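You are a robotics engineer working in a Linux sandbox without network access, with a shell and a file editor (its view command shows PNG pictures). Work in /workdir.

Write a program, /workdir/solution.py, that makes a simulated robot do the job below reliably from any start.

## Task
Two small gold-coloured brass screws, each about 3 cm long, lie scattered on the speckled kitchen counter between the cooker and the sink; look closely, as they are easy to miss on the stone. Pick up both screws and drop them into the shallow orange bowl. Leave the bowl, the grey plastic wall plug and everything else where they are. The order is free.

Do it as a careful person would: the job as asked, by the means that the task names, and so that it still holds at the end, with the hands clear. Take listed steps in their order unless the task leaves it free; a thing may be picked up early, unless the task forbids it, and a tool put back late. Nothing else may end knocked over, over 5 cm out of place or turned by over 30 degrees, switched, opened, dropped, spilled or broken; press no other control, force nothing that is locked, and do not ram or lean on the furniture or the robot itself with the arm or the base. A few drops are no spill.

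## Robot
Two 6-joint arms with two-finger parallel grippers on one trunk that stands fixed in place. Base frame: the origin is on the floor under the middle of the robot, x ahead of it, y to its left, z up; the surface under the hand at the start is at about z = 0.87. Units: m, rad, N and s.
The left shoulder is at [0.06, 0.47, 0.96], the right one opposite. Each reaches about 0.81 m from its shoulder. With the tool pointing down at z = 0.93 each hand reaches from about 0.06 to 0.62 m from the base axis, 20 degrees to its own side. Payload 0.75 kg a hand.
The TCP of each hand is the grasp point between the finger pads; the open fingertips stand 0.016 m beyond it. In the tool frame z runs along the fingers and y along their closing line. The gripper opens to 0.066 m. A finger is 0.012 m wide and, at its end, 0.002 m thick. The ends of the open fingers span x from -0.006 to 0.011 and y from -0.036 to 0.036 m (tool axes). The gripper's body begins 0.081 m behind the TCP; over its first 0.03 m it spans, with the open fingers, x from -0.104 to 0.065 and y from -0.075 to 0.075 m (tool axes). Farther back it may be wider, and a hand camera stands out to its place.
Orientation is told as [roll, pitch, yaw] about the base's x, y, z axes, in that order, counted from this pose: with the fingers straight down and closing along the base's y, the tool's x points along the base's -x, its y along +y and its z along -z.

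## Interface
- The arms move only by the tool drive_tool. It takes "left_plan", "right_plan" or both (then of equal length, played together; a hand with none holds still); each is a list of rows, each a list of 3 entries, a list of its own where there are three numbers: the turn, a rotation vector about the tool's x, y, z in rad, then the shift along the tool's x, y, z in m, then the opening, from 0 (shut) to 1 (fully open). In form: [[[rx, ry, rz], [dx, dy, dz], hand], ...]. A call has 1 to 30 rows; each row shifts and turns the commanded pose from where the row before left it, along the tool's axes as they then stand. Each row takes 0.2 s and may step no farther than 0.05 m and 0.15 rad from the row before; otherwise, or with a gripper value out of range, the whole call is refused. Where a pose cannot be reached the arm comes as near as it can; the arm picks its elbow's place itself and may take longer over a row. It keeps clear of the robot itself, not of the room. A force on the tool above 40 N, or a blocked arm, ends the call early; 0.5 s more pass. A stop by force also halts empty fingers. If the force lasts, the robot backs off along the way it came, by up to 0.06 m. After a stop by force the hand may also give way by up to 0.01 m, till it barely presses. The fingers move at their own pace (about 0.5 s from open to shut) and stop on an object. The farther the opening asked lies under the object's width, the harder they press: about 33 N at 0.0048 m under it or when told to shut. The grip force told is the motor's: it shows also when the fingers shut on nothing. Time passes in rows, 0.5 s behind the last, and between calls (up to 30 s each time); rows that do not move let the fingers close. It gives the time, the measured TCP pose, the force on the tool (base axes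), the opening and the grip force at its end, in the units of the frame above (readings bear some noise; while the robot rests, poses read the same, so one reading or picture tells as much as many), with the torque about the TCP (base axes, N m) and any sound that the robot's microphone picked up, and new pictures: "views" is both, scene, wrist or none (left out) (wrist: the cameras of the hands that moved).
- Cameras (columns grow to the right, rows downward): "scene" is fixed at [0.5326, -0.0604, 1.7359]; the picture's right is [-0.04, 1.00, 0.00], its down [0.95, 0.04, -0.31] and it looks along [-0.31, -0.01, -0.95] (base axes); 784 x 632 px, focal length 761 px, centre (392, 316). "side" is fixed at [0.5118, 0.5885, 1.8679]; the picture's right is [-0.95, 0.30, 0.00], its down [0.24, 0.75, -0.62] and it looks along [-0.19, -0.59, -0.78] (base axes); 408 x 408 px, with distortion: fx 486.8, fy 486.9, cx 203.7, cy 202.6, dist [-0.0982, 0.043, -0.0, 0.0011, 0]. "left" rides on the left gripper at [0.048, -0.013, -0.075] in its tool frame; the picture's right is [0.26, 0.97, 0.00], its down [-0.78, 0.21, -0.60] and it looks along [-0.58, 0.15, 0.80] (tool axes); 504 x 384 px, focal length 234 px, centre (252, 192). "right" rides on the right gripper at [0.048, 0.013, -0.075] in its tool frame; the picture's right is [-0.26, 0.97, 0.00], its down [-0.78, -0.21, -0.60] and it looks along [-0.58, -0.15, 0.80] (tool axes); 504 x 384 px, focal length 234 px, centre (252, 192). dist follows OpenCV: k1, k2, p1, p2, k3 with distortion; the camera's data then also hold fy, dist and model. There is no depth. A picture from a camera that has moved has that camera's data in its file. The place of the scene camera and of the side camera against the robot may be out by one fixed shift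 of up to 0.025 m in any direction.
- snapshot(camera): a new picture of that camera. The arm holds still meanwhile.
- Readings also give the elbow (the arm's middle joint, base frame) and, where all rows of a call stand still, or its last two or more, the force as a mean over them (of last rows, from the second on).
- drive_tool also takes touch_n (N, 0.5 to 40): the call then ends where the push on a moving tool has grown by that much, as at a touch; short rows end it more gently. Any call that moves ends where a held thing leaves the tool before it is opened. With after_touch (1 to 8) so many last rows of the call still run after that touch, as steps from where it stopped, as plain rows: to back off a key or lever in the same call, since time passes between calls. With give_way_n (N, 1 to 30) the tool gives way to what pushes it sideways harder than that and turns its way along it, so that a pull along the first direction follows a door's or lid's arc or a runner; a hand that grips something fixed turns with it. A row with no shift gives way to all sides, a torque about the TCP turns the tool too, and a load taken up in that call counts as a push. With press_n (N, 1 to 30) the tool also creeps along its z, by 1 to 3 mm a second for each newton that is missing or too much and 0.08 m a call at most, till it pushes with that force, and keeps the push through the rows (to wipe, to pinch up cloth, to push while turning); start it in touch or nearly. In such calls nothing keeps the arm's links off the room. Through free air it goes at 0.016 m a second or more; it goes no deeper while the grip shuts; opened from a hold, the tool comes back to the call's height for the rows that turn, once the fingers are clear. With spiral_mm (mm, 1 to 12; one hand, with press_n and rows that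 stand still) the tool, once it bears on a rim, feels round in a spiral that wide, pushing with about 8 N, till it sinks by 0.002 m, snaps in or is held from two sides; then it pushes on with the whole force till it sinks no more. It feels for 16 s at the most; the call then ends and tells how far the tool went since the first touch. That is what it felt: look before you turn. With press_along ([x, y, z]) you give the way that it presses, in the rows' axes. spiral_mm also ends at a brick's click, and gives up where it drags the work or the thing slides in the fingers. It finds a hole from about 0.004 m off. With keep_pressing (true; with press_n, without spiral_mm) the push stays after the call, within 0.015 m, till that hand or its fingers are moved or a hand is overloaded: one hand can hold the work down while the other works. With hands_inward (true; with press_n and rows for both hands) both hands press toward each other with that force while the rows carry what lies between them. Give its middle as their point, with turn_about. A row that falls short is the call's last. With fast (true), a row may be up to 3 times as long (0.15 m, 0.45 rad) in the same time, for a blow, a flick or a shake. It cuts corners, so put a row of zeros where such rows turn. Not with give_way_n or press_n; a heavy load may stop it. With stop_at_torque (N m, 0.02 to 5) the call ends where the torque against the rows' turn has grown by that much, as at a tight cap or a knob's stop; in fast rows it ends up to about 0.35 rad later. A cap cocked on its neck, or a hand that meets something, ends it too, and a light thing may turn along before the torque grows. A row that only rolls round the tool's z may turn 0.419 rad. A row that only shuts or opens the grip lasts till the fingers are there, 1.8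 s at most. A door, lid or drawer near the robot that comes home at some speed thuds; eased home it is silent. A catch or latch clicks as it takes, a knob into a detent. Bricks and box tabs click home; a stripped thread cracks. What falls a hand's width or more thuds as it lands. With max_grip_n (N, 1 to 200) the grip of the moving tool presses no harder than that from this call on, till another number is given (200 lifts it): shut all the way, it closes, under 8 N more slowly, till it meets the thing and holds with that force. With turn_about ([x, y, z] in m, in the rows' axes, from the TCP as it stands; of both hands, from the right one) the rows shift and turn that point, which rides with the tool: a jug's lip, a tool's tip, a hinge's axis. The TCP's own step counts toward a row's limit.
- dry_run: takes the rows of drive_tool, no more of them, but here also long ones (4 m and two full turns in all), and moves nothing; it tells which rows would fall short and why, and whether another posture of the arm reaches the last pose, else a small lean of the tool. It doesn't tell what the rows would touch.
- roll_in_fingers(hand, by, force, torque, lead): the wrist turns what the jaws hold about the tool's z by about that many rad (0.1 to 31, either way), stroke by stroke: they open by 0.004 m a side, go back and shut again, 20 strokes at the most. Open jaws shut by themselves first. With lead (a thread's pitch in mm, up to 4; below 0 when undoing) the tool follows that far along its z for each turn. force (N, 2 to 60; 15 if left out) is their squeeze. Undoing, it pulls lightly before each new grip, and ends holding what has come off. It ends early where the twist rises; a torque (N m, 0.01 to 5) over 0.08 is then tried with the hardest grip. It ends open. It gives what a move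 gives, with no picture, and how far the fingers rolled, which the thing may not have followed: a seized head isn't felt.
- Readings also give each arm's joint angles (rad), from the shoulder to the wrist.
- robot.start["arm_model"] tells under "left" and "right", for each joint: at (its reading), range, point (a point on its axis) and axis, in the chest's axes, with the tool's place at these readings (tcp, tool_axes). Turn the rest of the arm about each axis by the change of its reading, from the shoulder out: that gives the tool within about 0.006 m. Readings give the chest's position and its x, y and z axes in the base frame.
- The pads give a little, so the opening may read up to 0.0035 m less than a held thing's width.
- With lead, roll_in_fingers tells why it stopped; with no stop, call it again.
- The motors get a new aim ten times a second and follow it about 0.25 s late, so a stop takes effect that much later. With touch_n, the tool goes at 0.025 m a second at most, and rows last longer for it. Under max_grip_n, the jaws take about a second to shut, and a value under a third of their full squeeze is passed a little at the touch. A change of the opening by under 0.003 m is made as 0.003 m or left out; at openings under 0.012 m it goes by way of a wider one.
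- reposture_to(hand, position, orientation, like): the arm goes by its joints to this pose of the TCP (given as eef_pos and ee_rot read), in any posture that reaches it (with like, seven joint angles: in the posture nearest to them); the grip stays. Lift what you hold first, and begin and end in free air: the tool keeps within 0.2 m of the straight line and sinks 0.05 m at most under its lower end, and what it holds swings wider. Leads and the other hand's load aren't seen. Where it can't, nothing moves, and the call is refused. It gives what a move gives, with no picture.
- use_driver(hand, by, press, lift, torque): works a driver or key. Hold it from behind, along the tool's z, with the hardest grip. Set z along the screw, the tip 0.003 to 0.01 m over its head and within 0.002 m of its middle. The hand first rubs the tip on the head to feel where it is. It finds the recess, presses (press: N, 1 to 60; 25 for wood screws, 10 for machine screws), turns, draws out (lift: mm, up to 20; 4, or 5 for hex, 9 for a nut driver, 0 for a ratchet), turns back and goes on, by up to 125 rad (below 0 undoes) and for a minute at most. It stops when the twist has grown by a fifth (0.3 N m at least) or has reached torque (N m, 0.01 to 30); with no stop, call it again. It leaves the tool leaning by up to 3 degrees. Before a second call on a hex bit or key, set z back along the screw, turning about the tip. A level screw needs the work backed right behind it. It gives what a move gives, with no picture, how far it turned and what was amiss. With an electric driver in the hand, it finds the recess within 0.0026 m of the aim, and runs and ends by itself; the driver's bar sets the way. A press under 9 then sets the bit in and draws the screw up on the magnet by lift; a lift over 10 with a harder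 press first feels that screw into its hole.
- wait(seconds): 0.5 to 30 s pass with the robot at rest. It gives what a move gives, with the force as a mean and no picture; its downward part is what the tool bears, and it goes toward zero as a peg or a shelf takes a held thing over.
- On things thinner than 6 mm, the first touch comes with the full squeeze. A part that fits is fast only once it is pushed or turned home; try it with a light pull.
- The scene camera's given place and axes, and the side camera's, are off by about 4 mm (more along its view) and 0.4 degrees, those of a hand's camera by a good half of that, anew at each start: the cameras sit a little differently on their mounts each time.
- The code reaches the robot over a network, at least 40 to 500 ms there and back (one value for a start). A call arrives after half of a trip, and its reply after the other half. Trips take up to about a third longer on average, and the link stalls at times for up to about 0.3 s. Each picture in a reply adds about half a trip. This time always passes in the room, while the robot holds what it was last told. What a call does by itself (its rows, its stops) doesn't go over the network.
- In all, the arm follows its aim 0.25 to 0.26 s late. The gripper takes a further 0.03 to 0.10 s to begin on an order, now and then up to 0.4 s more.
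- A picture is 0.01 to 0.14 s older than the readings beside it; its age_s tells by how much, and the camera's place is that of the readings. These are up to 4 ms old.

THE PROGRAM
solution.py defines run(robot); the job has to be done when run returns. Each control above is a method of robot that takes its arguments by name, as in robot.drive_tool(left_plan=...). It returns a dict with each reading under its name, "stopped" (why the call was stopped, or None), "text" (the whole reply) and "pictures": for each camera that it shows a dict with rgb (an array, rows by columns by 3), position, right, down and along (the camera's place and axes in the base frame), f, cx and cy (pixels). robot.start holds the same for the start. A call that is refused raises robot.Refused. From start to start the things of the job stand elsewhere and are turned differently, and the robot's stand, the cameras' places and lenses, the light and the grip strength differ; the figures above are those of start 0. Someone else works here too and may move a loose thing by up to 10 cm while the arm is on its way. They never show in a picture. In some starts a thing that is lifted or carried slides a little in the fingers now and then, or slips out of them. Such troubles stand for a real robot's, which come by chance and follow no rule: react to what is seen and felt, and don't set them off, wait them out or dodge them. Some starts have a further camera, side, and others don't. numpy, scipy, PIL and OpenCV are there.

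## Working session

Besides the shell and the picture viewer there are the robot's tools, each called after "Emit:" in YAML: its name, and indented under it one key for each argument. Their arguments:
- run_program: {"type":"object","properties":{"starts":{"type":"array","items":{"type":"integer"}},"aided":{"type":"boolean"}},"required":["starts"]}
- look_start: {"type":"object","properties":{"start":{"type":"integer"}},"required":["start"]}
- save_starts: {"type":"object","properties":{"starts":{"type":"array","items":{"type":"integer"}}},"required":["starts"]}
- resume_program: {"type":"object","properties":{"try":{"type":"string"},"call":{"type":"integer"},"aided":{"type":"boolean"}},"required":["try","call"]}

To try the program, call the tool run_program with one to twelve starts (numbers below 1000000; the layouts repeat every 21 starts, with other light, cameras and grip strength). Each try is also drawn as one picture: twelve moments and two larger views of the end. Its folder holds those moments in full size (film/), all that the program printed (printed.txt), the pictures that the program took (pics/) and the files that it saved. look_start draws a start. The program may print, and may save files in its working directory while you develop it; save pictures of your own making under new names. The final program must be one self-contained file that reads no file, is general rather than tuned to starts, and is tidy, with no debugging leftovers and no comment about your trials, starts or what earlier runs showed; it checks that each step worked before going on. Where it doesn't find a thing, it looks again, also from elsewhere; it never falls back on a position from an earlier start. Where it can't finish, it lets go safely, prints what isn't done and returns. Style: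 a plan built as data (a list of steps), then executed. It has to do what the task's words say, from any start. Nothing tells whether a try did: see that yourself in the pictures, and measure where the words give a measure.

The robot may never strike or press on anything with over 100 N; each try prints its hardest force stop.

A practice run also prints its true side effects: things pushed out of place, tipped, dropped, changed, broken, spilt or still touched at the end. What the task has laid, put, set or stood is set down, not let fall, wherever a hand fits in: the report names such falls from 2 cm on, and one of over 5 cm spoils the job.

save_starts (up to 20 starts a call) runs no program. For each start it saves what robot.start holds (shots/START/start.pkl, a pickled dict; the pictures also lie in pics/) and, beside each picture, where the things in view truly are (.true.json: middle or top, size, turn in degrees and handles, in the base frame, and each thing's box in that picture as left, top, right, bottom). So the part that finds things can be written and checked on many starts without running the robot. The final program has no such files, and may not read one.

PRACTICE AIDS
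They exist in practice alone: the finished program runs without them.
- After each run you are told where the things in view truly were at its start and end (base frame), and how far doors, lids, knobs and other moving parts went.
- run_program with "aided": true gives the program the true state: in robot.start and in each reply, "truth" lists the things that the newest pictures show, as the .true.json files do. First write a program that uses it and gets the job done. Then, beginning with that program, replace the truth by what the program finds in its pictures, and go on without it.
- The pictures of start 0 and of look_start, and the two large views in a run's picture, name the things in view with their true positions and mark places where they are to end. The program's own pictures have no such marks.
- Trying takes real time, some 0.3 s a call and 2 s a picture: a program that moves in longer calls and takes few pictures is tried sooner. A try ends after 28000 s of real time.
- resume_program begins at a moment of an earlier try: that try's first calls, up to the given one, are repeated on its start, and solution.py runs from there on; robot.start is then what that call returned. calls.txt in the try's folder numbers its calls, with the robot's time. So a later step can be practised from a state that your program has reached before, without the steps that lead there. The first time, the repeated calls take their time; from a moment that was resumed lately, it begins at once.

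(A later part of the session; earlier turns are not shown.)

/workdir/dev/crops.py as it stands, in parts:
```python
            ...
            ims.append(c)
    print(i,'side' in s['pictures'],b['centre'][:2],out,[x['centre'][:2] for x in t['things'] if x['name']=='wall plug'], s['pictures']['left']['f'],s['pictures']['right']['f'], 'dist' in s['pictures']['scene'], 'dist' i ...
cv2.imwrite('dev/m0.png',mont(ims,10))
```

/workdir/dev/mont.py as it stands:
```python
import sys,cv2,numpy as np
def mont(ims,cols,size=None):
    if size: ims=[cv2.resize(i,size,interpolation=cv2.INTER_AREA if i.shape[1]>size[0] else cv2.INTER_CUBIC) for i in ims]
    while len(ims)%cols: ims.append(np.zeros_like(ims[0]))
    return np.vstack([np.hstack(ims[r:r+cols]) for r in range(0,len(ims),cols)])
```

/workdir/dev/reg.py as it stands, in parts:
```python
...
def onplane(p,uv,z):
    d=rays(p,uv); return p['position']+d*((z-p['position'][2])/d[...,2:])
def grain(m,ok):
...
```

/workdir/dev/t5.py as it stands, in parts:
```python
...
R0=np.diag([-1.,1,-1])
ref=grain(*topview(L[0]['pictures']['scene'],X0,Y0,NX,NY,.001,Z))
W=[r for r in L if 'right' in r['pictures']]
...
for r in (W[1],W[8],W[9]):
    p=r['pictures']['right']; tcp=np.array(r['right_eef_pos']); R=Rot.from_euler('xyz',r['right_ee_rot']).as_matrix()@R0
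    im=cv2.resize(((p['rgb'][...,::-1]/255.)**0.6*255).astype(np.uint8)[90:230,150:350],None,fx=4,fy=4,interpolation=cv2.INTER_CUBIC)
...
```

View /workdir/dev/m0.png

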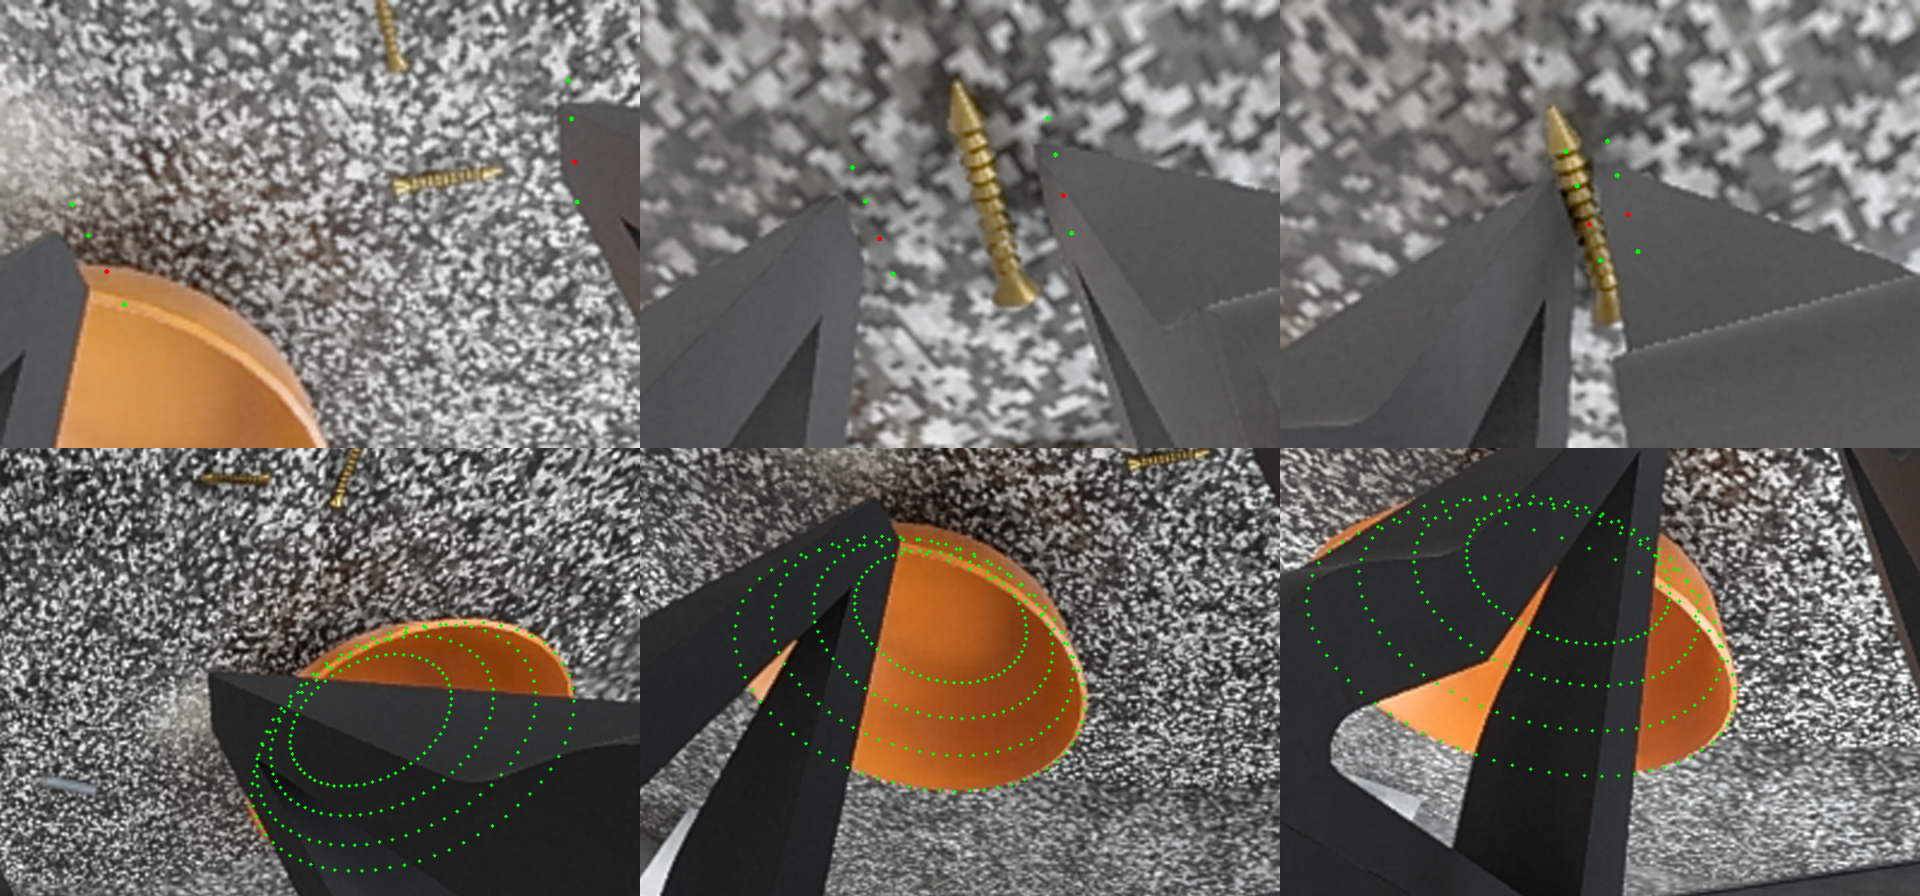

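```bash
cd /workdir; cat > solution.py <<'E'
"""Pick the two brass screws off the stone counter and drop them into the orange bowl.

Places are told in the frame of the map: a top view of the counter made from the scene camera.
Each hand picture is matched to the stone's speckle in that map, which tells where the hand truly is.
"""
import copy
from dataclasses import dataclass
from itertools import product

import cv2
import numpy as np
from scipy.optimize import least_squares
from scipy.spatial.transform import Rotation

MM = 0.001
COUNTER = 0.87
SCREW_COUNT = 2
SCREW_LENGTH, SCREW_RADIUS = 0.030, 0.003
BOWL_WALL = np.array([[0.0, 0.004], [0.032, 0.004], [0.048, 0.009], [0.062, 0.020],
                      [0.070, 0.035], [0.0735, 0.051]])          # (radius, height)
BOWL_RADIUS, BOWL_HEIGHT = BOWL_WALL[-1]
MAP_CORNER, MAP_SHAPE = np.array([0.15, -0.55]), (700, 1100)     # 1 mm a cell

TOOL_DOWN = np.diag([-1.0, 1.0, -1.0])
TIP = np.array([0.002, 0.0, 0.016])                              # middle of the fingertips, from the TCP
FULL_GAP, PINCH_GAP, EMPTY_GAP = 0.066, 0.022, 0.0015
HOVER, TRAVEL = 0.095, 0.085                                     # fingertips over the counter
MAX_ROUNDS = 10


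class StepFailed(Exception):
    """A step did not have its effect."""


# ---------------------------------------------------------------- geometry

def turn(vector):
    return Rotation.from_rotvec(vector).as_matrix()


def turn_between(first, second):
    """The rotation vector, in base axes, that takes the first axes to the second."""
    return Rotation.from_matrix(second @ first.T).as_rotvec()


def heading(angle):
    return np.array([np.cos(angle), np.sin(angle)])


def line_angle(angle):
    """An angle between two undirected lines, folded to within a quarter turn."""
    return (angle + np.pi / 2) % np.pi - np.pi / 2


@dataclass
class Pose:
    """The middle of the fingertips and the tool's axes."""
    tip: np.ndarray
    axes: np.ndarray

    @property
    def height(self):
        return self.tip[2] - COUNTER

    def at_height(self, height):
        """This pose slid along the fingers to that height over the counter."""
        along = self.axes[:, 2]
        return Pose(self.tip + along * (height - self.height) / along[2], self.axes)

    def toward(self, other, part):
        return Pose(self.tip + part * (other.tip - self.tip),
                    turn(part * turn_between(self.axes, other.axes)) @ self.axes)

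    def off(self, other):
        """Distance and angle to the other pose."""
        return np.linalg.norm(other.tip - self.tip), np.linalg.norm(turn_between(self.axes, other.axes))


@dataclass
class Screw:
    place: np.ndarray
    angle: float
    score: float


# ---------------------------------------------------------------- seeing

def blur(image, sigma):
    return cv2.GaussianBlur(image, (0, 0), sigma)


def median(image, size, scale, zero=0):
    """A median filter for small values, by way of 8 bits."""
    coded = np.clip(image * scale + zero + 0.5, 0, 255).astype(np.uint8)
    return (cv2.medianBlur(coded, size).astype(np.float32) - zero) / scale


def disc(size):
    return cv2.getStructuringElement(cv2.MORPH_ELLIPSE, (size, size))


class View:
    """A picture with its pinhole camera."""

    def __init__(self, picture):
        self.lens = np.array([[picture["f"], 0, picture["cx"] - 0.5],
                              [0, picture.get("fy", picture["f"]), picture["cy"] - 0.5], [0, 0, 1]])
        self.rgb = np.ascontiguousarray(picture["rgb"], np.uint8)
        if picture.get("dist") is not None:
            self.rgb = cv2.undistort(self.rgb, self.lens, np.array(picture["dist"], float))
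        self.position = np.array(picture["position"], float)
        self.axes = Rotation.from_matrix(np.column_stack([picture[k] for k in ("right", "down", "along")])).as_matrix()

    def moved(self, shift, rotation, pivot):
        view = copy.copy(self)
        view.position = pivot + shift + rotation @ (self.position - pivot)
        view.axes = rotation @ self.axes
        return view

    def pixels(self, points):
        seen = (points - self.position) @ self.axes @ self.lens.T
        return seen[..., :2] / seen[..., 2:]

    def places(self, pixels, height):
        """Where the rays of these pixels pass that height over the counter."""
        rays = np.column_stack([pixels, np.ones(len(pixels))]) @ np.linalg.inv(self.lens).T @ self.axes.T
        return self.position[:2] + rays[:, :2] * (COUNTER + height - self.position[2]) / np.minimum(rays[:, 2:], -1e-3)


class TopView:
    """A view redrawn from straight above on the map's grid, for things at one height."""

    def __init__(self, view, height=0.0):
        above = view.position[2] - COUNTER - height
        sharp_within = np.sqrt(3 * MM * view.lens[0, 0] * above)
        cell = (view.position[:2] - MAP_CORNER) / MM
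        self.first = np.clip(cell - sharp_within / MM, 0, np.array(MAP_SHAPE) - 64).astype(int)
        last = np.clip(cell + sharp_within / MM, self.first + 64, MAP_SHAPE).astype(int)
        self.corner = MAP_CORNER + self.first * MM
        rows, columns = last - self.first
        origin = np.append(self.corner - MM / 4 - view.position[:2], -above)
        warp = view.lens @ view.axes.T @ np.column_stack([[0, MM / 2, 0], [MM / 2, 0, 0], origin])
        rgba = np.dstack([view.rgb, np.full(view.rgb.shape[:2], 255, np.uint8)])
        fine = cv2.warpPerspective(rgba, warp, (2 * columns, 2 * rows), flags=cv2.INTER_LINEAR | cv2.WARP_INVERSE_MAP)
        image = cv2.resize(fine, (columns, rows), interpolation=cv2.INTER_AREA).astype(np.float32)
        x, y = np.ogrid[:rows, :columns]
        x, y = origin[0] + x * MM, origin[1] + y * MM
        ahead = x * view.axes[0, 2] + y * view.axes[1, 2] - above * view.axes[2, 2] > 0
        self.seen = (image[..., 3] > 254) & ahead & (x * x + y * y + above * above < sharp_within ** 2)
        self.rgb = image[..., :3]
        self.grey = self.rgb.mean(2)

    def stone(self):
        """Where the speckled stone shows: a wide area that is rough in every direction."""
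        dx, dy = np.gradient(blur(self.grey, 0.8)) / (blur(self.grey, 5) + 25)
        rough = np.min([median(np.abs(dx * c + dy * s), 11, 2000) for c, s in heading(np.arange(4) * np.pi / 4).T], 0)
        rough[~self.seen] = 0
        if (rough > 0.015).sum() < 400:
            return np.zeros_like(self.seen)
        mask = (rough > max(0.011, 0.33 * np.median(rough[rough > 0.015]))).astype(np.uint8)
        mask = cv2.morphologyEx(mask, cv2.MORPH_OPEN, disc(13))
        _, labels, stats, _ = cv2.connectedComponentsWithStats(mask)
        areas = stats[:, cv2.CC_STAT_AREA] * (np.arange(len(stats)) > 0)
        return (areas > 0.05 * areas.max())[labels]

    def speckle(self):
        """The stone's pattern at even contrast, and zero elsewhere."""
        detail = blur(self.grey, 0.8) - blur(self.grey, 4)
        return (detail / (np.sqrt(blur(detail * detail, 6)) + 2) * self.stone()).astype(np.float32)


def match_speckle(pattern, view, search):
    """Pixels of the view, and the places in the map that show the same piece of stone."""
    half = 14
    top = TopView(view)
    own = top.speckle()
    padded = np.pad(pattern, half + search)
    places, shifts = [], []
    for i, j in product(range(half, own.shape[0] - half, half), range(half, own.shape[1] - half, half)):
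        piece = own[i - half:i + half + 1, j - half:j + half + 1]
        cells = np.argwhere(piece != 0)
        if len(cells) < 0.6 * piece.size:
            continue
        a, b = top.first + (i, j)
        window = padded[a:a + 2 * (half + search) + 1, b:b + 2 * (half + search) + 1]
        fit = cv2.matchTemplate(window, piece, cv2.TM_CCORR) / len(cells)
        u, v = np.unravel_index(np.argmax(fit), fit.shape)
        if fit[u, v] < 0.25 or min(u, v) == 0 or max(u, v) == 2 * search:
            continue
        fine = [(low - high) / (2 * (low + high - 2 * fit[u, v]) - 1e-9)
                for low, high in ((fit[u - 1, v], fit[u + 1, v]), (fit[u, v - 1], fit[u, v + 1]))]
        places.append(top.corner + (cells.mean(0) + (i - half, j - half)) * MM)
        shifts.append((np.add((u, v), fine) - search) * MM)
    if not places:
        return np.empty((0, 2)), np.empty((0, 2))
    places, shifts = np.array(places), np.array(shifts)
    apart = np.linalg.norm(places[:, None] - places, axis=2)
    alike = np.linalg.norm(shifts[:, None] - shifts, axis=2) < 0.0015 + 0.12 * np.minimum(apart, 0.06)
    chosen = alike[np.argmax(alike.sum(1))]
    points = np.column_stack([places, np.full(len(places), COUNTER)])
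    return view.pixels(points[chosen]), (places + shifts)[chosen]


def register(pattern, view, pivot, guess, doubt):
    """The shift and turn about the pivot (six numbers) that lay the view onto the map, or None."""
    error = guess
    for search in (45, 7, 3):
        pixels, places = match_speckle(pattern, view.moved(error[:3], turn(error[3:]), pivot), search)
        if len(pixels) < 6:
            return None

        def misfit(trial):
            miss = view.moved(trial[:3], turn(trial[3:]), pivot).places(pixels, 0.0) - places
            return np.append(miss.ravel() / (0.4 * MM), (trial - guess) / doubt)

        fit = least_squares(misfit, error, loss="soft_l1", x_scale=doubt)
        error = fit.x
    good = (np.linalg.norm(fit.fun[:-6].reshape(-1, 2), axis=1) < 2).sum()
    print(f"      DEV reg {good}/{len(pixels)} {(error[:3] * 1e3).round(1)} {np.degrees(error[3:]).round(1)}")
    plausible = np.linalg.norm(error[:3]) < 0.06 and np.linalg.norm(error[3:]) < 0.25
    return error if plausible and good >= max(8, 0.6 * len(pixels)) else None


def orange(rgb):
    red, green, blue = np.moveaxis(rgb.astype(np.float32), -1, 0)
    return (red > 70) & (red - blue > 0.45 * red) & (red - green > 0.12 * red)


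def find_bars(strength, starts):
    """Screw-sized bars in a top view, one for each starting cell: (score, cell, angle, both sides' cells)."""
    along, across = np.meshgrid(np.arange(-40.0, 41), np.arange(-9.0, 10), indexing="ij")

    def strip(cell, angle):
        (c, s) = heading(angle)
        cells = np.stack([cell[0] + along * c - across * s, cell[1] + along * s + across * c]).astype(np.float32)
        return cv2.remap(strength, cells[1], cells[0], cv2.INTER_LINEAR), cells

    def best_along(cell, angle):
        run = np.convolve(strip(cell, angle)[0][:, 8:11].mean(1), np.ones(29) / 29, "valid")[12:41]
        return run.max(), cell + (np.argmax(run) - 14) * heading(angle), angle

    bars = []
    for start in starts:
        _, cell, angle = max((best_along(start, a) for a in np.arange(24) * np.pi / 24), key=lambda bar: bar[0])
        for _ in range(3):
            values, cells = strip(cell, angle)
            body = (np.abs(along) <= 19) & (np.abs(across) <= 4)
            level = max(np.percentile(values[body], 90), 1e-6)
            weights = np.clip(values[body] - 0.3 * level, 0, 0.4 * level) + 1e-9
            cell = np.average(cells[:, body], 1, weights)
            spread = np.cov(cells[:, body], aweights=weights)
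            angle = 0.5 * np.arctan2(2 * spread[0, 1], spread[0, 0] - spread[1, 1])
        values, cells = strip(cell, angle)
        line = values[:, 8:11].mean(1)
        thirds = line[27:54].reshape(3, -1).mean(1)
        sides = max(values[26:55, 1:5].mean(), values[26:55, -5:-1].mean(), 0)
        ends = max(line[15:21].mean(), line[60:66].mean(), 0)
        bars.append(((thirds.mean() + thirds.min()) / 2 - sides - ends / 2, cell, angle))
    kept = []
    for bar in sorted(bars, key=lambda bar: -bar[0]):
        if all(np.linalg.norm(bar[1] - other[1]) > 8 for other in kept):
            kept.append(bar)
    return kept


def peaks(strength, allowed, least):
    soft = blur(strength, 1.5) * allowed
    found = (soft == cv2.dilate(soft, disc(9))) & (soft > least)
    return np.argwhere(found)[np.argsort(-soft[found])][:40].astype(float)


def find_screws(view):
    """The screws on the counter, clearest first: short bars that are yellower than the stone round them."""
    top = TopView(view, SCREW_RADIUS)
    stone = top.stone()
    if not stone.any():
        return []
    soft = blur(top.rgb, 0.8)
    grey, yellow = soft.mean(2), soft[..., :2].mean(2) - soft[..., 2]
    edges = np.unique(np.percentile(grey[stone], np.linspace(0, 100, 13)))
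    bands = [stone & (grey >= low) & (grey <= high) for low, high in zip(edges, edges[1:])]
    yellow -= np.interp(grey, [np.median(grey[b]) for b in bands], [np.median(yellow[b]) for b in bands])
    gold = (yellow - median(yellow, 21, 1.5, 64)) / (blur(grey, 8) + 30)
    counter = cv2.morphologyEx(stone.astype(np.uint8), cv2.MORPH_CLOSE, disc(21)) > 0
    gold = (gold * counter).astype(np.float32)
    amid_stone = cv2.blur(counter.astype(np.float32), (17, 17)) > 0.8
    return [Screw(top.corner + cell * MM, angle, score)
            for score, cell, angle in find_bars(gold, peaks(gold, amid_stone, 0.04)) if score > 0.02]


def find_bowl(view):
    """The bowl's middle, from the part of its outline that shows, or None."""
    mask = cv2.morphologyEx(orange(view.rgb).astype(np.uint8), cv2.MORPH_OPEN, disc(3))
    _, labels, stats, _ = cv2.connectedComponentsWithStats(mask)
    vivid = view.rgb[..., 0].astype(int) - view.rgb[..., 2] > 110
    counts = np.bincount(labels[vivid & (mask > 0)], minlength=len(stats))
    mask = ((counts > 60) & (counts > 0.3 * stats[:, cv2.CC_STAT_AREA]))[labels].astype(np.uint8)
    outlines = cv2.findContours(mask, cv2.RETR_EXTERNAL, cv2.CHAIN_APPROX_NONE)[0]
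    if not outlines:
        return None
    pixels = np.vstack(outlines)[:, 0].astype(float)
    pixels = pixels[::max(1, len(pixels) // 300)]
    rings = [(view.places(pixels, height), radius) for radius, height in BOWL_WALL[2:]]

    def beyond(middles):
        return np.min([np.linalg.norm(ring - middles[..., None, :], axis=-1) - radius for ring, radius in rings], 0)

    grid = np.median(rings[-1][0], 0) + np.mgrid[-0.1:0.1:0.004, -0.1:0.1:0.004].reshape(2, -1).T
    misses = beyond(grid)
    middle = grid[np.argmax((np.abs(misses) < 0.004).sum(1) - (misses > 0.007).sum(1))]
    on_outline = np.abs(beyond(middle)) < 0.005
    if on_outline.sum() < 20:
        return None
    middle = least_squares(lambda trial: beyond(trial)[on_outline] / MM, middle, loss="soft_l1", x_scale=MM).x
    spokes = rings[-1][0][np.abs(beyond(middle)) < 0.004] - middle
    sectors = len(np.unique(np.arctan2(spokes[:, 1], spokes[:, 0]) // (np.pi / 18)))
    print(f"      DEV bowl {middle.round(4)} sectors {sectors} out {(beyond(middle) > 0.007).mean():.2f}")
    return middle if sectors >= 14 else None


# ---------------------------------------------------------------- moving

def hand_outline(gap):
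    """Points on the outside of the hand, in tool axes from the fingertips' middle."""
    fingers = [(x * (0.006 + 0.35 * back), y * (gap / 2 + 0.002 + min(0.5 * back, 0.027)), -back)
               for back in np.arange(0, 0.075, 0.01) for x in (-1, 0, 1) for y in (-1, 1)]
    rail = product((-0.025, 0.025), np.linspace(-0.075, 0.075, 7), (-0.086,))
    camera = product((0.045, 0.065), (-0.025, 0, 0.025), (-0.084,))
    bracket = product((-0.104, -0.08, -0.055), (-0.028, 0, 0.028), (-0.1,))
    return np.array([*fingers, *rail, *camera, *bracket])


def bowl_clearance(tips, axes, gap, bowl):
    """For each of many poses, the least distance between the hand and the bowl's wall."""
    points = tips[:, None] + hand_outline(gap) @ axes.transpose(0, 2, 1)
    section = np.stack([np.linalg.norm(points[..., :2] - bowl, axis=-1), points[..., 2] - COUNTER], -1)
    least = np.inf
    for start, edge in zip(BOWL_WALL, np.diff(BOWL_WALL, axis=0)):
        part = np.clip((section - start) @ edge / (edge @ edge), 0, 1)
        least = np.minimum(least, np.linalg.norm(section - start - part[..., None] * edge, axis=-1).min(1))
    return least


def excess(value, limit, scale):
    return (np.maximum(value - limit, 0) / scale) ** 2


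class Arm:
    """One arm: what it was told, what it reads, and how far the truth lies from the reading."""

    def __init__(self, robot, side):
        self.robot, self.side = robot, side
        model = robot.start["arm_model"][side]
        shoulder, elbow, wrist = (np.array(model["point"][joint]) for joint in (1, 3, 5))
        self.shoulder = shoulder + robot.start["chest position"]
        self.stretch = np.linalg.norm(elbow - shoulder) + np.linalg.norm(wrist - elbow)
        self.hand_length = np.linalg.norm(model["tcp"] - wrist) + TIP[2]
        self.rest = Pose(np.array([0.30, self.shoulder[1], COUNTER + 0.26]), TOOL_DOWN)
        self.error, self.located = np.zeros(6), False
        self.note(robot.start)
        self.aim, self.gap = self.read, self.width

    def note(self, reply):
        axes = Rotation.from_euler("xyz", reply[self.side + "_ee_rot"]).as_matrix() @ TOOL_DOWN
        self.read = Pose(reply[self.side + "_eef_pos"] + axes @ TIP, axes)
        self.width = reply[self.side + "_width"]
        self.pictures = reply["pictures"]

    @property
    def pose(self):
        return Pose(self.read.tip + self.error[:3], turn(self.error[3:]) @ self.read.axes)

    @property
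    def holding(self):
        return self.gap == 0 and self.width > EMPTY_GAP

    def as_read(self, pose):
        return Pose(pose.tip - self.error[:3], turn(-self.error[3:]) @ pose.axes)

    def move(self, *goals, gap=None, speed=0.12, views="none", settle=0):
        """Go through poses given in the map's frame."""
        self.drive([self.as_read(goal) for goal in goals], gap, speed, views, settle)

    def nudge(self, goal, speed=0.05, views="wrist"):
        """Go to a nearby pose, leading the hand by as much as it now trails its aim."""
        goal = self.as_read(goal)
        aim = Pose(goal.tip + self.aim.tip - self.read.tip, self.aim.axes @ self.read.axes.T @ goal.axes)
        self.drive([aim], None, speed, views, 1)

    def grip(self, gap, views="none"):
        self.drive([self.aim], gap, 1.0, views, 3)

    def drive(self, aims, gap, speed, views, settle):
        self.gap = self.gap if gap is None else gap
        path = [self.aim]
        for aim in aims:
            start = path[-1]
            distance, angle = start.off(aim)
            count = int(max(distance / (0.2 * speed), angle / 0.1)) + 1
            path += [start.toward(aim, (k + 1) / count) for k in range(count)]
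        path += [path[-1]] * settle
        while len(path) > 1:
            part, path = path[:31], path[30:]
            rows = [[(a.axes.T @ turn_between(a.axes, b.axes)).tolist(),
                     (a.axes.T @ (b.tip - b.axes @ TIP - a.tip + a.axes @ TIP)).tolist(),
                     min(self.gap / FULL_GAP, 1.0)] for a, b in zip(part, part[1:])]
            reply = self.robot.drive_tool(**{self.side + "_plan": rows}, views=views if len(path) < 2 else "none")
            self.note(reply)
            self.aim = part[-1]
            print(f"      DEV t{reply['time']} {self.side} at {self.pose.tip.round(4)} lag {((self.read.tip - self.aim.tip) * 1e3).round(1)} {np.degrees(turn_between(self.aim.axes, self.read.axes)).round(1)} F {reply[self.side + '_wrist_force']} w {self.width} {reply['stopped']} {reply['text'].splitlines()[-1] if not reply['text'].splitlines()[-1].startswith('chest') else ''}")
            if reply["stopped"]:
                passed = [a.toward(b, k / 8) for a, b in zip(part, part[1:]) for k in range(9)]
                self.aim = min(passed, key=lambda pose: np.dot(pose.off(self.read), (1, 0.1)))
                raise StepFailed(f"the {self.side} arm was stopped: {reply['stopped']}")

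    def locate(self, pattern):
        """Match the newest hand picture to the map, and give its view in the map's frame."""
        view = View(self.pictures[self.side])
        doubt = np.repeat((0.004, 0.02) if self.located else (0.03, 0.08), 3)
        error = register(pattern, view, self.read.tip, self.error, doubt)
        if error is not None:
            self.error, self.located = error, True
        return view.moved(self.error[:3], turn(self.error[3:]), self.read.tip)

    def strain(self, tips, axes):
        """For each of many poses, a cost that rises as the arm nears its full stretch."""
        wrists = tips - self.error[:3] - self.hand_length * axes[:, :, 2] @ turn(self.error[3:])
        return excess(np.linalg.norm(wrists - self.shoulder, axis=1), self.stretch - 0.035, 0.008)

    def postures(self, place, yaws, pitches, rolls):
        """Tool axes for each yaw, then leaning along and across the fingers' faces, with what each costs."""
        x, y = place - self.shoulder[:2]
        outward = np.arctan2(y, x)
        angles = np.array(list(product(yaws, np.radians(pitches), np.radians(rolls))))
        angles[:, 0] = (angles[:, 0] - outward + np.pi) % (2 * np.pi) - np.pi + outward
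        twist = np.abs(angles[:, 0] - outward)
        cost = (twist / 2) ** 2 + excess(twist, 2.2, 0.1) + excess(np.abs(angles[:, 0]), 2.7, 0.05)
        return Rotation.from_euler("ZYX", angles).as_matrix() @ TOOL_DOWN, angles, cost

    def plan_pinch(self, screw, bowl, like=None):
        """The cheapest pose that has the fingertips on the counter either side of the screw, and its cost."""
        axes, angles, cost = self.postures(screw.place, (screw.angle, screw.angle + np.pi),
                                           np.arange(-32, 33, 4), np.arange(-20, 21, 2))
        tips = np.tile(np.append(screw.place, COUNTER), (len(axes), 1))
        cost += (angles[:, 1] / 0.35) ** 2 + (angles[:, 2] / 0.14) ** 2
        cost += self.strain(tips, axes) + 0.3 * self.strain(tips - HOVER * axes[:, :, 2], axes)
        cost += excess(-bowl_clearance(tips, axes, PINCH_GAP, bowl), -0.014, 0.004)
        if like is not None:
            cost += 5 * (axes[:, :, 0] @ like.axes[:, 0] < 0)
        best = np.argmin(cost)
        return Pose(tips[best], axes[best]), cost[best]

    def plan_drop(self, bowl):
        """The cheapest pose that holds a screw just over the bowl's floor, and its cost."""
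        outward = bowl - self.shoulder[:2]
        outward /= np.linalg.norm(outward)
        axes, angles, posture_cost = self.postures(bowl, [np.arctan2(outward[1], outward[0])], np.arange(-52, 1, 2), [0])
        options = []
        for short, fall in product(np.arange(0, 0.031, 0.01), np.arange(0.009, 0.045, 0.005)):
            tips = np.tile(np.append(bowl - short * outward, COUNTER + BOWL_WALL[0, 1] + fall), (len(axes), 1))
            tips[:, 2] += SCREW_LENGTH / 2 * np.abs(axes[:, 2, 0])
            cost = posture_cost + (angles[:, 1] / 0.6) ** 2 + (short / 0.025) ** 2 + excess(fall, 0.009, 0.006)
            cost += self.strain(tips, axes) + excess(-bowl_clearance(tips, axes, PINCH_GAP, bowl), -0.012, 0.004)
            best = np.argmin(cost)
            options.append((Pose(tips[best], axes[best]), cost[best]))
        return min(options, key=lambda option: option[1])


# ---------------------------------------------------------------- the job

class Job:
    """What is known of the counter, and the steps. Each step checks its effect or raises StepFailed."""

    def __init__(self, robot):
        self.robot = robot
        self.arms = [Arm(robot, side) for side in ("left", "right")]
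        self.pattern = self.bowl = self.arm = self.screw = self.goal = None
        self.screws = []

    def clear_view(self):
        for arm in self.arms:
            if arm.pose.off(arm.rest)[0] > 0.04:
                arm.move(arm.pose.at_height(max(arm.pose.height, HOVER + 0.03)), arm.rest, speed=0.2)

    def survey(self):
        view = View(self.robot.snapshot(camera="scene")["pictures"]["scene"])
        self.pattern = TopView(view).speckle()
        self.bowl = find_bowl(view)
        if self.bowl is None:
            raise StepFailed("the bowl is not in view")
        self.screws = find_screws(view)
        print("      DEV screws", [(s.place.round(3), round(s.score, 3)) for s in self.screws])
        self.screws = [s for s in self.screws if s.score > 0.05]

    def choose(self):
        if not self.screws:
            raise StepFailed("no screw is in view")
        self.screw = self.screws[0]
        self.arm = min(self.arms, key=lambda arm: arm.plan_pinch(self.screw, self.bowl)[1] + arm.plan_drop(self.bowl)[1])
        self.goal, cost = self.arm.plan_pinch(self.screw, self.bowl)
        print("      DEV cost", cost, self.arm.plan_drop(self.bowl)[1], np.degrees(Rotation.from_matrix(self.goal.axes @ TOOL_DOWN).as_euler("ZYX")).round())

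    def spot_screw(self, within):
        found = find_screws(self.arm.locate(self.pattern))
        print("      DEV screws", [(s.place.round(4), round(np.degrees(s.angle)), round(s.score, 3)) for s in found])
        near = [s for s in found if s.score > 0.08 and np.linalg.norm(s.place - self.screw.place) < within]
        if not near:
            raise StepFailed("the screw is not where it was")
        self.screw = min(near, key=lambda s: np.linalg.norm(s.place - self.screw.place))

    def hover(self):
        arm = self.arm
        for _ in range(4):
            above = self.goal.at_height(HOVER)
            arm.move(above, gap=FULL_GAP, speed=0.18, views="both", settle=1)
            bowl = find_bowl(View(arm.pictures["scene"]))
            self.bowl = self.bowl if bowl is None else bowl
            self.spot_screw(0.03)
            self.goal, cost = arm.plan_pinch(self.screw, self.bowl, like=self.goal)
            distance, angle = arm.pose.off(self.goal.at_height(HOVER))
            if distance < 0.035 and angle < 0.3:
                return
        raise StepFailed("the hand does not get over the screw")

    def aim_at_screw(self):
        x_axis = self.goal.axes[:, 0]
        twist = line_angle(self.screw.angle - np.arctan2(x_axis[1], x_axis[0]))
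        self.goal = Pose(np.append(self.screw.place, COUNTER), turn([0, 0, twist]) @ self.goal.axes)

    def miss(self):
        """How far the screw lies from the fingers' line: along it, across it, and in angle."""
        landing = self.arm.pose.at_height(SCREW_RADIUS)
        offset = (np.append(self.screw.place, landing.tip[2]) - landing.tip) @ landing.axes
        angle = line_angle(self.screw.angle - np.arctan2(landing.axes[1, 0], landing.axes[0, 0]))
        print(f"      DEV miss {(offset * 1e3).round(1)} {np.degrees(angle):.1f} h {self.arm.pose.height * 1e3:.1f}")
        return np.abs([offset[0], offset[1], angle])

    def line_up(self):
        arm = self.arm
        arm.move(self.goal.at_height(0.04), gap=PINCH_GAP, speed=0.1, views="wrist", settle=1)
        for height in (0.022, 0.016, 0.014, 0.013, 0.012, 0.012):
            self.spot_screw(0.012)
            self.aim_at_screw()
            if arm.pose.height < 0.028 and np.all(self.miss() < (0.003, 0.002, 0.08)):
                return
            arm.nudge(self.goal.at_height(height))
        self.spot_screw(0.012)
        if np.any(self.miss() > (0.005, 0.004, 0.2)):
            raise StepFailed("the fingers do not line up with the screw")

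    def touch_down(self):
        arm = self.arm
        arm.nudge(self.goal.at_height(0.001), speed=0.03, views="none")
        for _ in range(5):
            before = arm.pose.height
            arm.nudge(Pose(arm.pose.tip - (0, 0, 0.004), arm.pose.axes), speed=0.02, views="none")
            if before - arm.pose.height < 0.0015 and arm.pose.height < 0.008:
                break
        else:
            raise StepFailed("the fingers do not meet the counter")
        arm.pictures = self.robot.snapshot(camera=arm.side)["pictures"]
        self.spot_screw(0.012)
        if np.any(self.miss() > (0.008, 0.006, 0.35)):
            raise StepFailed("the screw is not between the fingers")

    def pinch(self):
        self.arm.grip(0.0, views="wrist")
        if not self.arm.holding:
            raise StepFailed("the fingers closed on nothing")

    def check_hold(self):
        if not self.arm.holding:
            raise StepFailed("the screw has left the fingers")

    def lift(self):
        self.arm.move(self.goal.at_height(0.035), speed=0.06, views="both")
        self.check_hold()
        bowl = find_bowl(View(self.arm.pictures["scene"]))
        self.bowl = self.bowl if bowl is None else bowl

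    def carry(self):
        arm = self.arm
        raised = self.goal.at_height(TRAVEL + 0.01)
        way = self.bowl - raised.tip[:2]
        free = max(1 - (BOWL_RADIUS + 0.07) / np.linalg.norm(way), 0)
        way_up = [Pose(raised.tip + np.append(free * way, 0), raised.axes)]
        self.goal = arm.plan_drop(self.bowl)[0]
        for _ in range(4):
            arm.move(*way_up, self.goal.at_height(TRAVEL), views="both", settle=1)
            self.check_hold()
            found = [find_bowl(view) for view in (arm.locate(self.pattern), View(arm.pictures["scene"]))]
            found = [bowl for bowl in found if bowl is not None]
            if not found:
                raise StepFailed("the bowl is not under the hand")
            self.bowl, way_up = found[0], []
            self.goal = arm.plan_drop(self.bowl)[0]
            if np.linalg.norm(arm.pose.at_height(self.goal.height).tip - self.goal.tip) < 0.02:
                return
        raise StepFailed("the hand does not get over the bowl")

    def lower(self):
        arm = self.arm
        arm.move(self.goal.at_height(self.goal.height + 0.012), speed=0.08, settle=1)
        arm.nudge(self.goal)
        self.check_hold()
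        if arm.pose.off(self.goal)[0] > 0.012:
            raise StepFailed("the hand does not get down into the bowl")

    def release(self):
        self.arm.grip(PINCH_GAP, views="wrist")
        self.arm.move(self.goal.at_height(TRAVEL + 0.01), speed=0.1)
        self.arm.grip(FULL_GAP, views="both")

    def let_go(self):
        if self.arm is not None and self.arm.gap == 0:
            self.arm.grip(PINCH_GAP)


LOOK = [("move the hands out of the view", Job.clear_view),
        ("find the bowl and the screws", Job.survey)]
FETCH = [("choose a screw and a hand", Job.choose),
         ("hover over the screw", Job.hover),
         ("line the fingers up with it", Job.line_up),
         ("touch the counter", Job.touch_down),
         ("pinch the screw", Job.pinch),
         ("lift it", Job.lift),
         ("carry it over the bowl", Job.carry),
         ("lower it into the bowl", Job.lower),
         ("let it go", Job.release)]


def run(robot):
    job = Job(robot)
    done = 0
    for _ in range(5):
        try:
            for name, step in LOOK + FETCH:
                print(name)
                step(job)
            done += 1
        except StepFailed as failure:
            print("  FAILED:", failure)
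            job.let_go()
        if done == 2:
            break
    job.clear_view()
    job.survey()
E
cat > dev/t6.py <<'E'
import sys,time,io,contextlib; sys.path.insert(0,'dev'); sys.path.insert(0,'.')
from mont import *; import solution as S
import json,pickle,os
ims=[]
N=sorted(int(x) for x in os.listdir('shots'))
for i in N:
    s=pickle.load(open(f'shots/{i}/start.pkl','rb'))
    t=json.load(open(f'shots/{i}/pics/000_scene.true.json'))
    T=[x for x in t['things'] if x['name']=='wood screw']; B=[x for x in t['things'] if x['name']=='bowl'][0]
    t0=time.time()
    v=S.View(s['pictures']['scene'])
    c=S.find_screws(v)
    with contextlib.redirect_stdout(io.StringIO()) as f: b=S.find_bowl(v)
    line=f'{i} {time.time()-t0:.1f}s bowl {None if b is None else ((b-B["centre"][:2])*1e3).round()} {f.getvalue().strip()[-19:]} '
    for o in c[:4]:
        x=min(T,key=lambda x:np.linalg.norm(o.place-x['centre'][:2])); d=o.place-x['centre'][:2]
        ok=np.linalg.norm(d)<.035
        line+=f"| {'T' if ok else 'F'} {o.score:.3f} "+(f"{d[0]*1e3:.0f},{d[1]*1e3:.0f} a{np.degrees(S.line_angle(o.angle-np.radians(x['yaw']+90))):.0f} " if ok else f"{o.place.round(2)}")
    print(line)
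    if i in (4,17,20,28,29,32,0,13,30):
        top=S.TopView(v); im=top.rgb[...,::-1].copy(); im[...,0]+=top.stone()*100
        ims.append(np.clip(im,0,255).astype(np.uint8))
cv2.imwrite('dev/m0.png',mont(ims,3,(640,408)))
E
python3 dev/t6.py
```

```text
0 0.4s bowl [-12.   1.] sectors 36 out 0.00 | T 0.214 -13,2 a-0 | T 0.212 -13,3 a0 | F 0.057 [0.4  0.02]| F 0.045 [0.39 0.02]
1 0.4s bowl [10. -1.] sectors 36 out 0.00 | T 0.122 10,1 a1 | T 0.119 9,1 a-1 | F 0.061 [0.52 0.29]| F 0.044 [0.47 0.28]
2 0.3s bowl [ -4. -17.] sectors 36 out 0.00 | T 0.233 -5,-17 a-0 | T 0.187 -4,-17 a-0 | F 0.036 [0.52 0.11]| F 0.034 [0.46 0.11]
3 0.3s bowl [-2. 15.] sectors 36 out 0.00 | T 0.276 -2,16 a-0 | T 0.243 -1,16 a0 
4 0.4s bowl [-15.  15.] sectors 36 out 0.00 | T 0.192 -16,15 a-1 | T 0.098 -13,14 a-1 | F 0.072 [0.8  0.19]| F 0.036 [ 0.53 -0.03]
5 0.4s bowl [-6. -7.] sectors 36 out 0.00 | T 0.186 -6,-5 a-0 | T 0.168 -7,-6 a0 | F 0.164 [ 0.25 -0.51]| F 0.093 [0.76 0.22]
6 0.3s bowl [10. -8.] sectors 36 out 0.00 | T 0.173 11,-5 a-0 | T 0.119 11,-8 a-1 | F 0.045 [0.48 0.23]| F 0.039 [0.48 0.16]
7 0.3s bowl [  2. -19.] sectors 36 out 0.00 | T 0.218 4,-19 a-0 | T 0.173 4,-17 a-0 | F 0.076 [0.77 0.26]| F 0.033 [0.76 0.29]
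8 0.3s bowl [-10. -16.] sectors 34 out 0.00 | T 0.220 -8,-14 a0 | T 0.195 -7,-15 a0 | F 0.084 [0.75 0.22]| F 0.076 [0.75 0.25]
9 0.3s bowl [5. 2.] sectors 36 out 0.00 | T 0.288 6,1 a0 | T 0.216 8,4 a-1 | F 0.051 [0.5  0.04]
10 0.4s bowl [ 3. -7.] sectors 36 out 0.00 | T 0.239 1,-6 a-0 | T 0.188 2,-6 a0 | F 0.070 [0.78 0.18]| F 0.055 [ 0.26 -0.16]
11 0.3s bowl [-3.  8.] sectors 36 out 0.00 | T 0.161 -3,8 a1 | T 0.141 -2,9 a0 | F 0.137 [0.76 0.24]| F 0.045 [0.75 0.26]
12 0.3s bowl [ 12. -16.] sectors 36 out 0.00 | T 0.298 14,-16 a-0 | T 0.271 15,-16 a-1 | F 0.045 [0.65 0.08]| F 0.044 [0.51 0.08]
13 0.3s bowl [-18.  -8.] sectors 36 out 0.00 | T 0.231 -15,-8 a1 | T 0.210 -17,-7 a1 | F 0.071 [0.79 0.22]| F 0.064 [0.8  0.26]
14 0.3s bowl [-19.  -1.] sectors 36 out 0.00 | T 0.198 -15,-3 a-2 | T 0.143 -17,3 a1 | F 0.078 [0.74 0.17]| F 0.064 [0.74 0.21]
15 0.3s bowl [16. -8.] sectors 36 out 0.00 | T 0.205 16,-6 a-0 | T 0.200 17,-8 a-0 
16 0.3s bowl [15.  8.] sectors 36 out 0.00 | T 0.264 13,9 a0 | T 0.196 13,8 a1 
17 0.3s bowl [-9. -3.] sectors 36 out 0.00 | T 0.193 -7,-3 a-1 | T 0.162 -8,-2 a0 | F 0.034 [ 0.67 -0.13]| F 0.032 [ 0.46 -0.02]
18 0.4s bowl [11.  3.] sectors 36 out 0.00 | T 0.182 12,4 a-1 | T 0.140 11,4 a1 | F 0.028 [0.49 0.13]| F 0.023 [0.5  0.08]
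19 0.4s bowl [-8. 10.] sectors 36 out 0.00 | T 0.212 -10,9 a-0 | T 0.210 -7,9 a0 | F 0.036 [0.53 0.18]| F 0.032 [ 0.33 -0.34]
20 0.4s bowl [ 7. -7.] sectors 36 out 0.00 | T 0.157 7,-5 a1 | T 0.147 6,-4 a-0 | F 0.059 [ 0.26 -0.13]| F 0.051 [0.78 0.23]
21 0.3s bowl [ 11. -12.] sectors 36 out 0.00 | T 0.211 12,-13 a0 | T 0.210 11,-12 a0 
22 0.3s bowl [  8. -10.] sectors 36 out 0.00 | F 0.227 [0.81 0.28]| T 0.205 8,-9 a-0 | T 0.200 8,-9 a0 
23 0.3s bowl [ 9. -9.] sectors 36 out 0.00 | T 0.221 9,-10 a0 | T 0.167 9,-11 a-1 | F 0.032 [0.56 0.02]
24 0.3s bowl [ 7. -4.] sectors 36 out 0.00 | T 0.282 6,-5 a0 | T 0.268 6,-4 a1 
25 0.4s bowl [15.  0.] sectors 36 out 0.00 | T 0.177 16,-1 a-1 | T 0.125 17,1 a1 | F 0.043 [0.82 0.18]| F 0.029 [ 0.55 -0.06]
26 0.3s bowl [  8. -21.] sectors 36 out 0.00 | T 0.166 12,-22 a1 | T 0.160 12,-20 a-0 | F 0.052 [0.53 0.02]| F 0.037 [0.53 0.09]
27 0.4s bowl [-12.   5.] sectors 36 out 0.00 | T 0.158 -13,10 a-1 | T 0.084 -12,6 a-1 | F 0.034 [0.46 0.25]| F 0.026 [0.55 0.14]
28 0.4s bowl [-11. -11.] sectors 36 out 0.00 | T 0.162 -10,-9 a0 | F 0.097 [0.75 0.27]| T 0.071 -8,-14 a-2 | T 0.061 -2,-6 a12 
29 0.4s bowl [-14.  -3.] sectors 36 out 0.00 | T 0.203 -13,-2 a1 | T 0.186 -11,-2 a1 | F 0.092 [0.77 0.28]| F 0.045 [0.76 0.24]
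30 0.4s bowl [3. 1.] sectors 36 out 0.00 | T 0.297 5,0 a0 | T 0.171 7,1 a-0 | F 0.096 [0.77 0.23]| F 0.062 [0.51 0.02]
31 0.4s bowl [-11.   1.] sectors 31 out 0.00 | T 0.213 -12,1 a-1 | T 0.145 -10,1 a2 | F 0.086 [0.76 0.22]| F 0.073 [0.76 0.18]
32 0.4s bowl [  1. -21.] sectors 35 out 0.00 | T 0.163 3,-21 a-1 | T 0.144 -0,-23 a0 | F 0.038 [0.49 0.13]| F 0.031 [ 0.73 -0.36]
33 0.4s bowl [-15.   2.] sectors 36 out 0.00 | T 0.283 -13,3 a-1 | T 0.213 -12,4 a-0 | F 0.085 [0.5  0.05]| F 0.073 [0.75 0.23]
34 0.4s bowl [-13.  -0.] sectors 36 out 0.00 | T 0.254 -9,-1 a0 | T 0.234 -12,-0 a0 | F 0.057 [0.51 0.11]
35 0.4s bowl [13.  9.] sectors 33 out 0.00 | T 0.206 14,10 a-2 | T 0.188 13,13 a-1 | F 0.048 [ 0.74 -0.38]| F 0.032 [ 0.74 -0.34]
36 0.4s bowl [3. 9.] sectors 36 out 0.00 | T 0.206 1,7 a-1 | T 0.176 2,8 a0 | F 0.085 [0.77 0.19]| F 0.059 [0.77 0.22]
37 0.4s bowl [10.  1.] sectors 34 out 0.00 | T 0.234 9,1 a-1 | T 0.162 7,-0 a1 | F 0.030 [ 0.73 -0.3 ]| F 0.029 [ 0.35 -0.35]
38 0.3s bowl [12. 11.] sectors 30 out 0.00 | T 0.216 13,12 a-1 | T 0.197 13,12 a-0 | F 0.094 [0.5  0.18]| F 0.041 [0.37 0.08]
39 0.3s bowl [-3.  9.] sectors 36 out 0.00 | T 0.177 -4,10 a-2 | T 0.160 -3,10 a1 | F 0.049 [0.47 0.13]
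```

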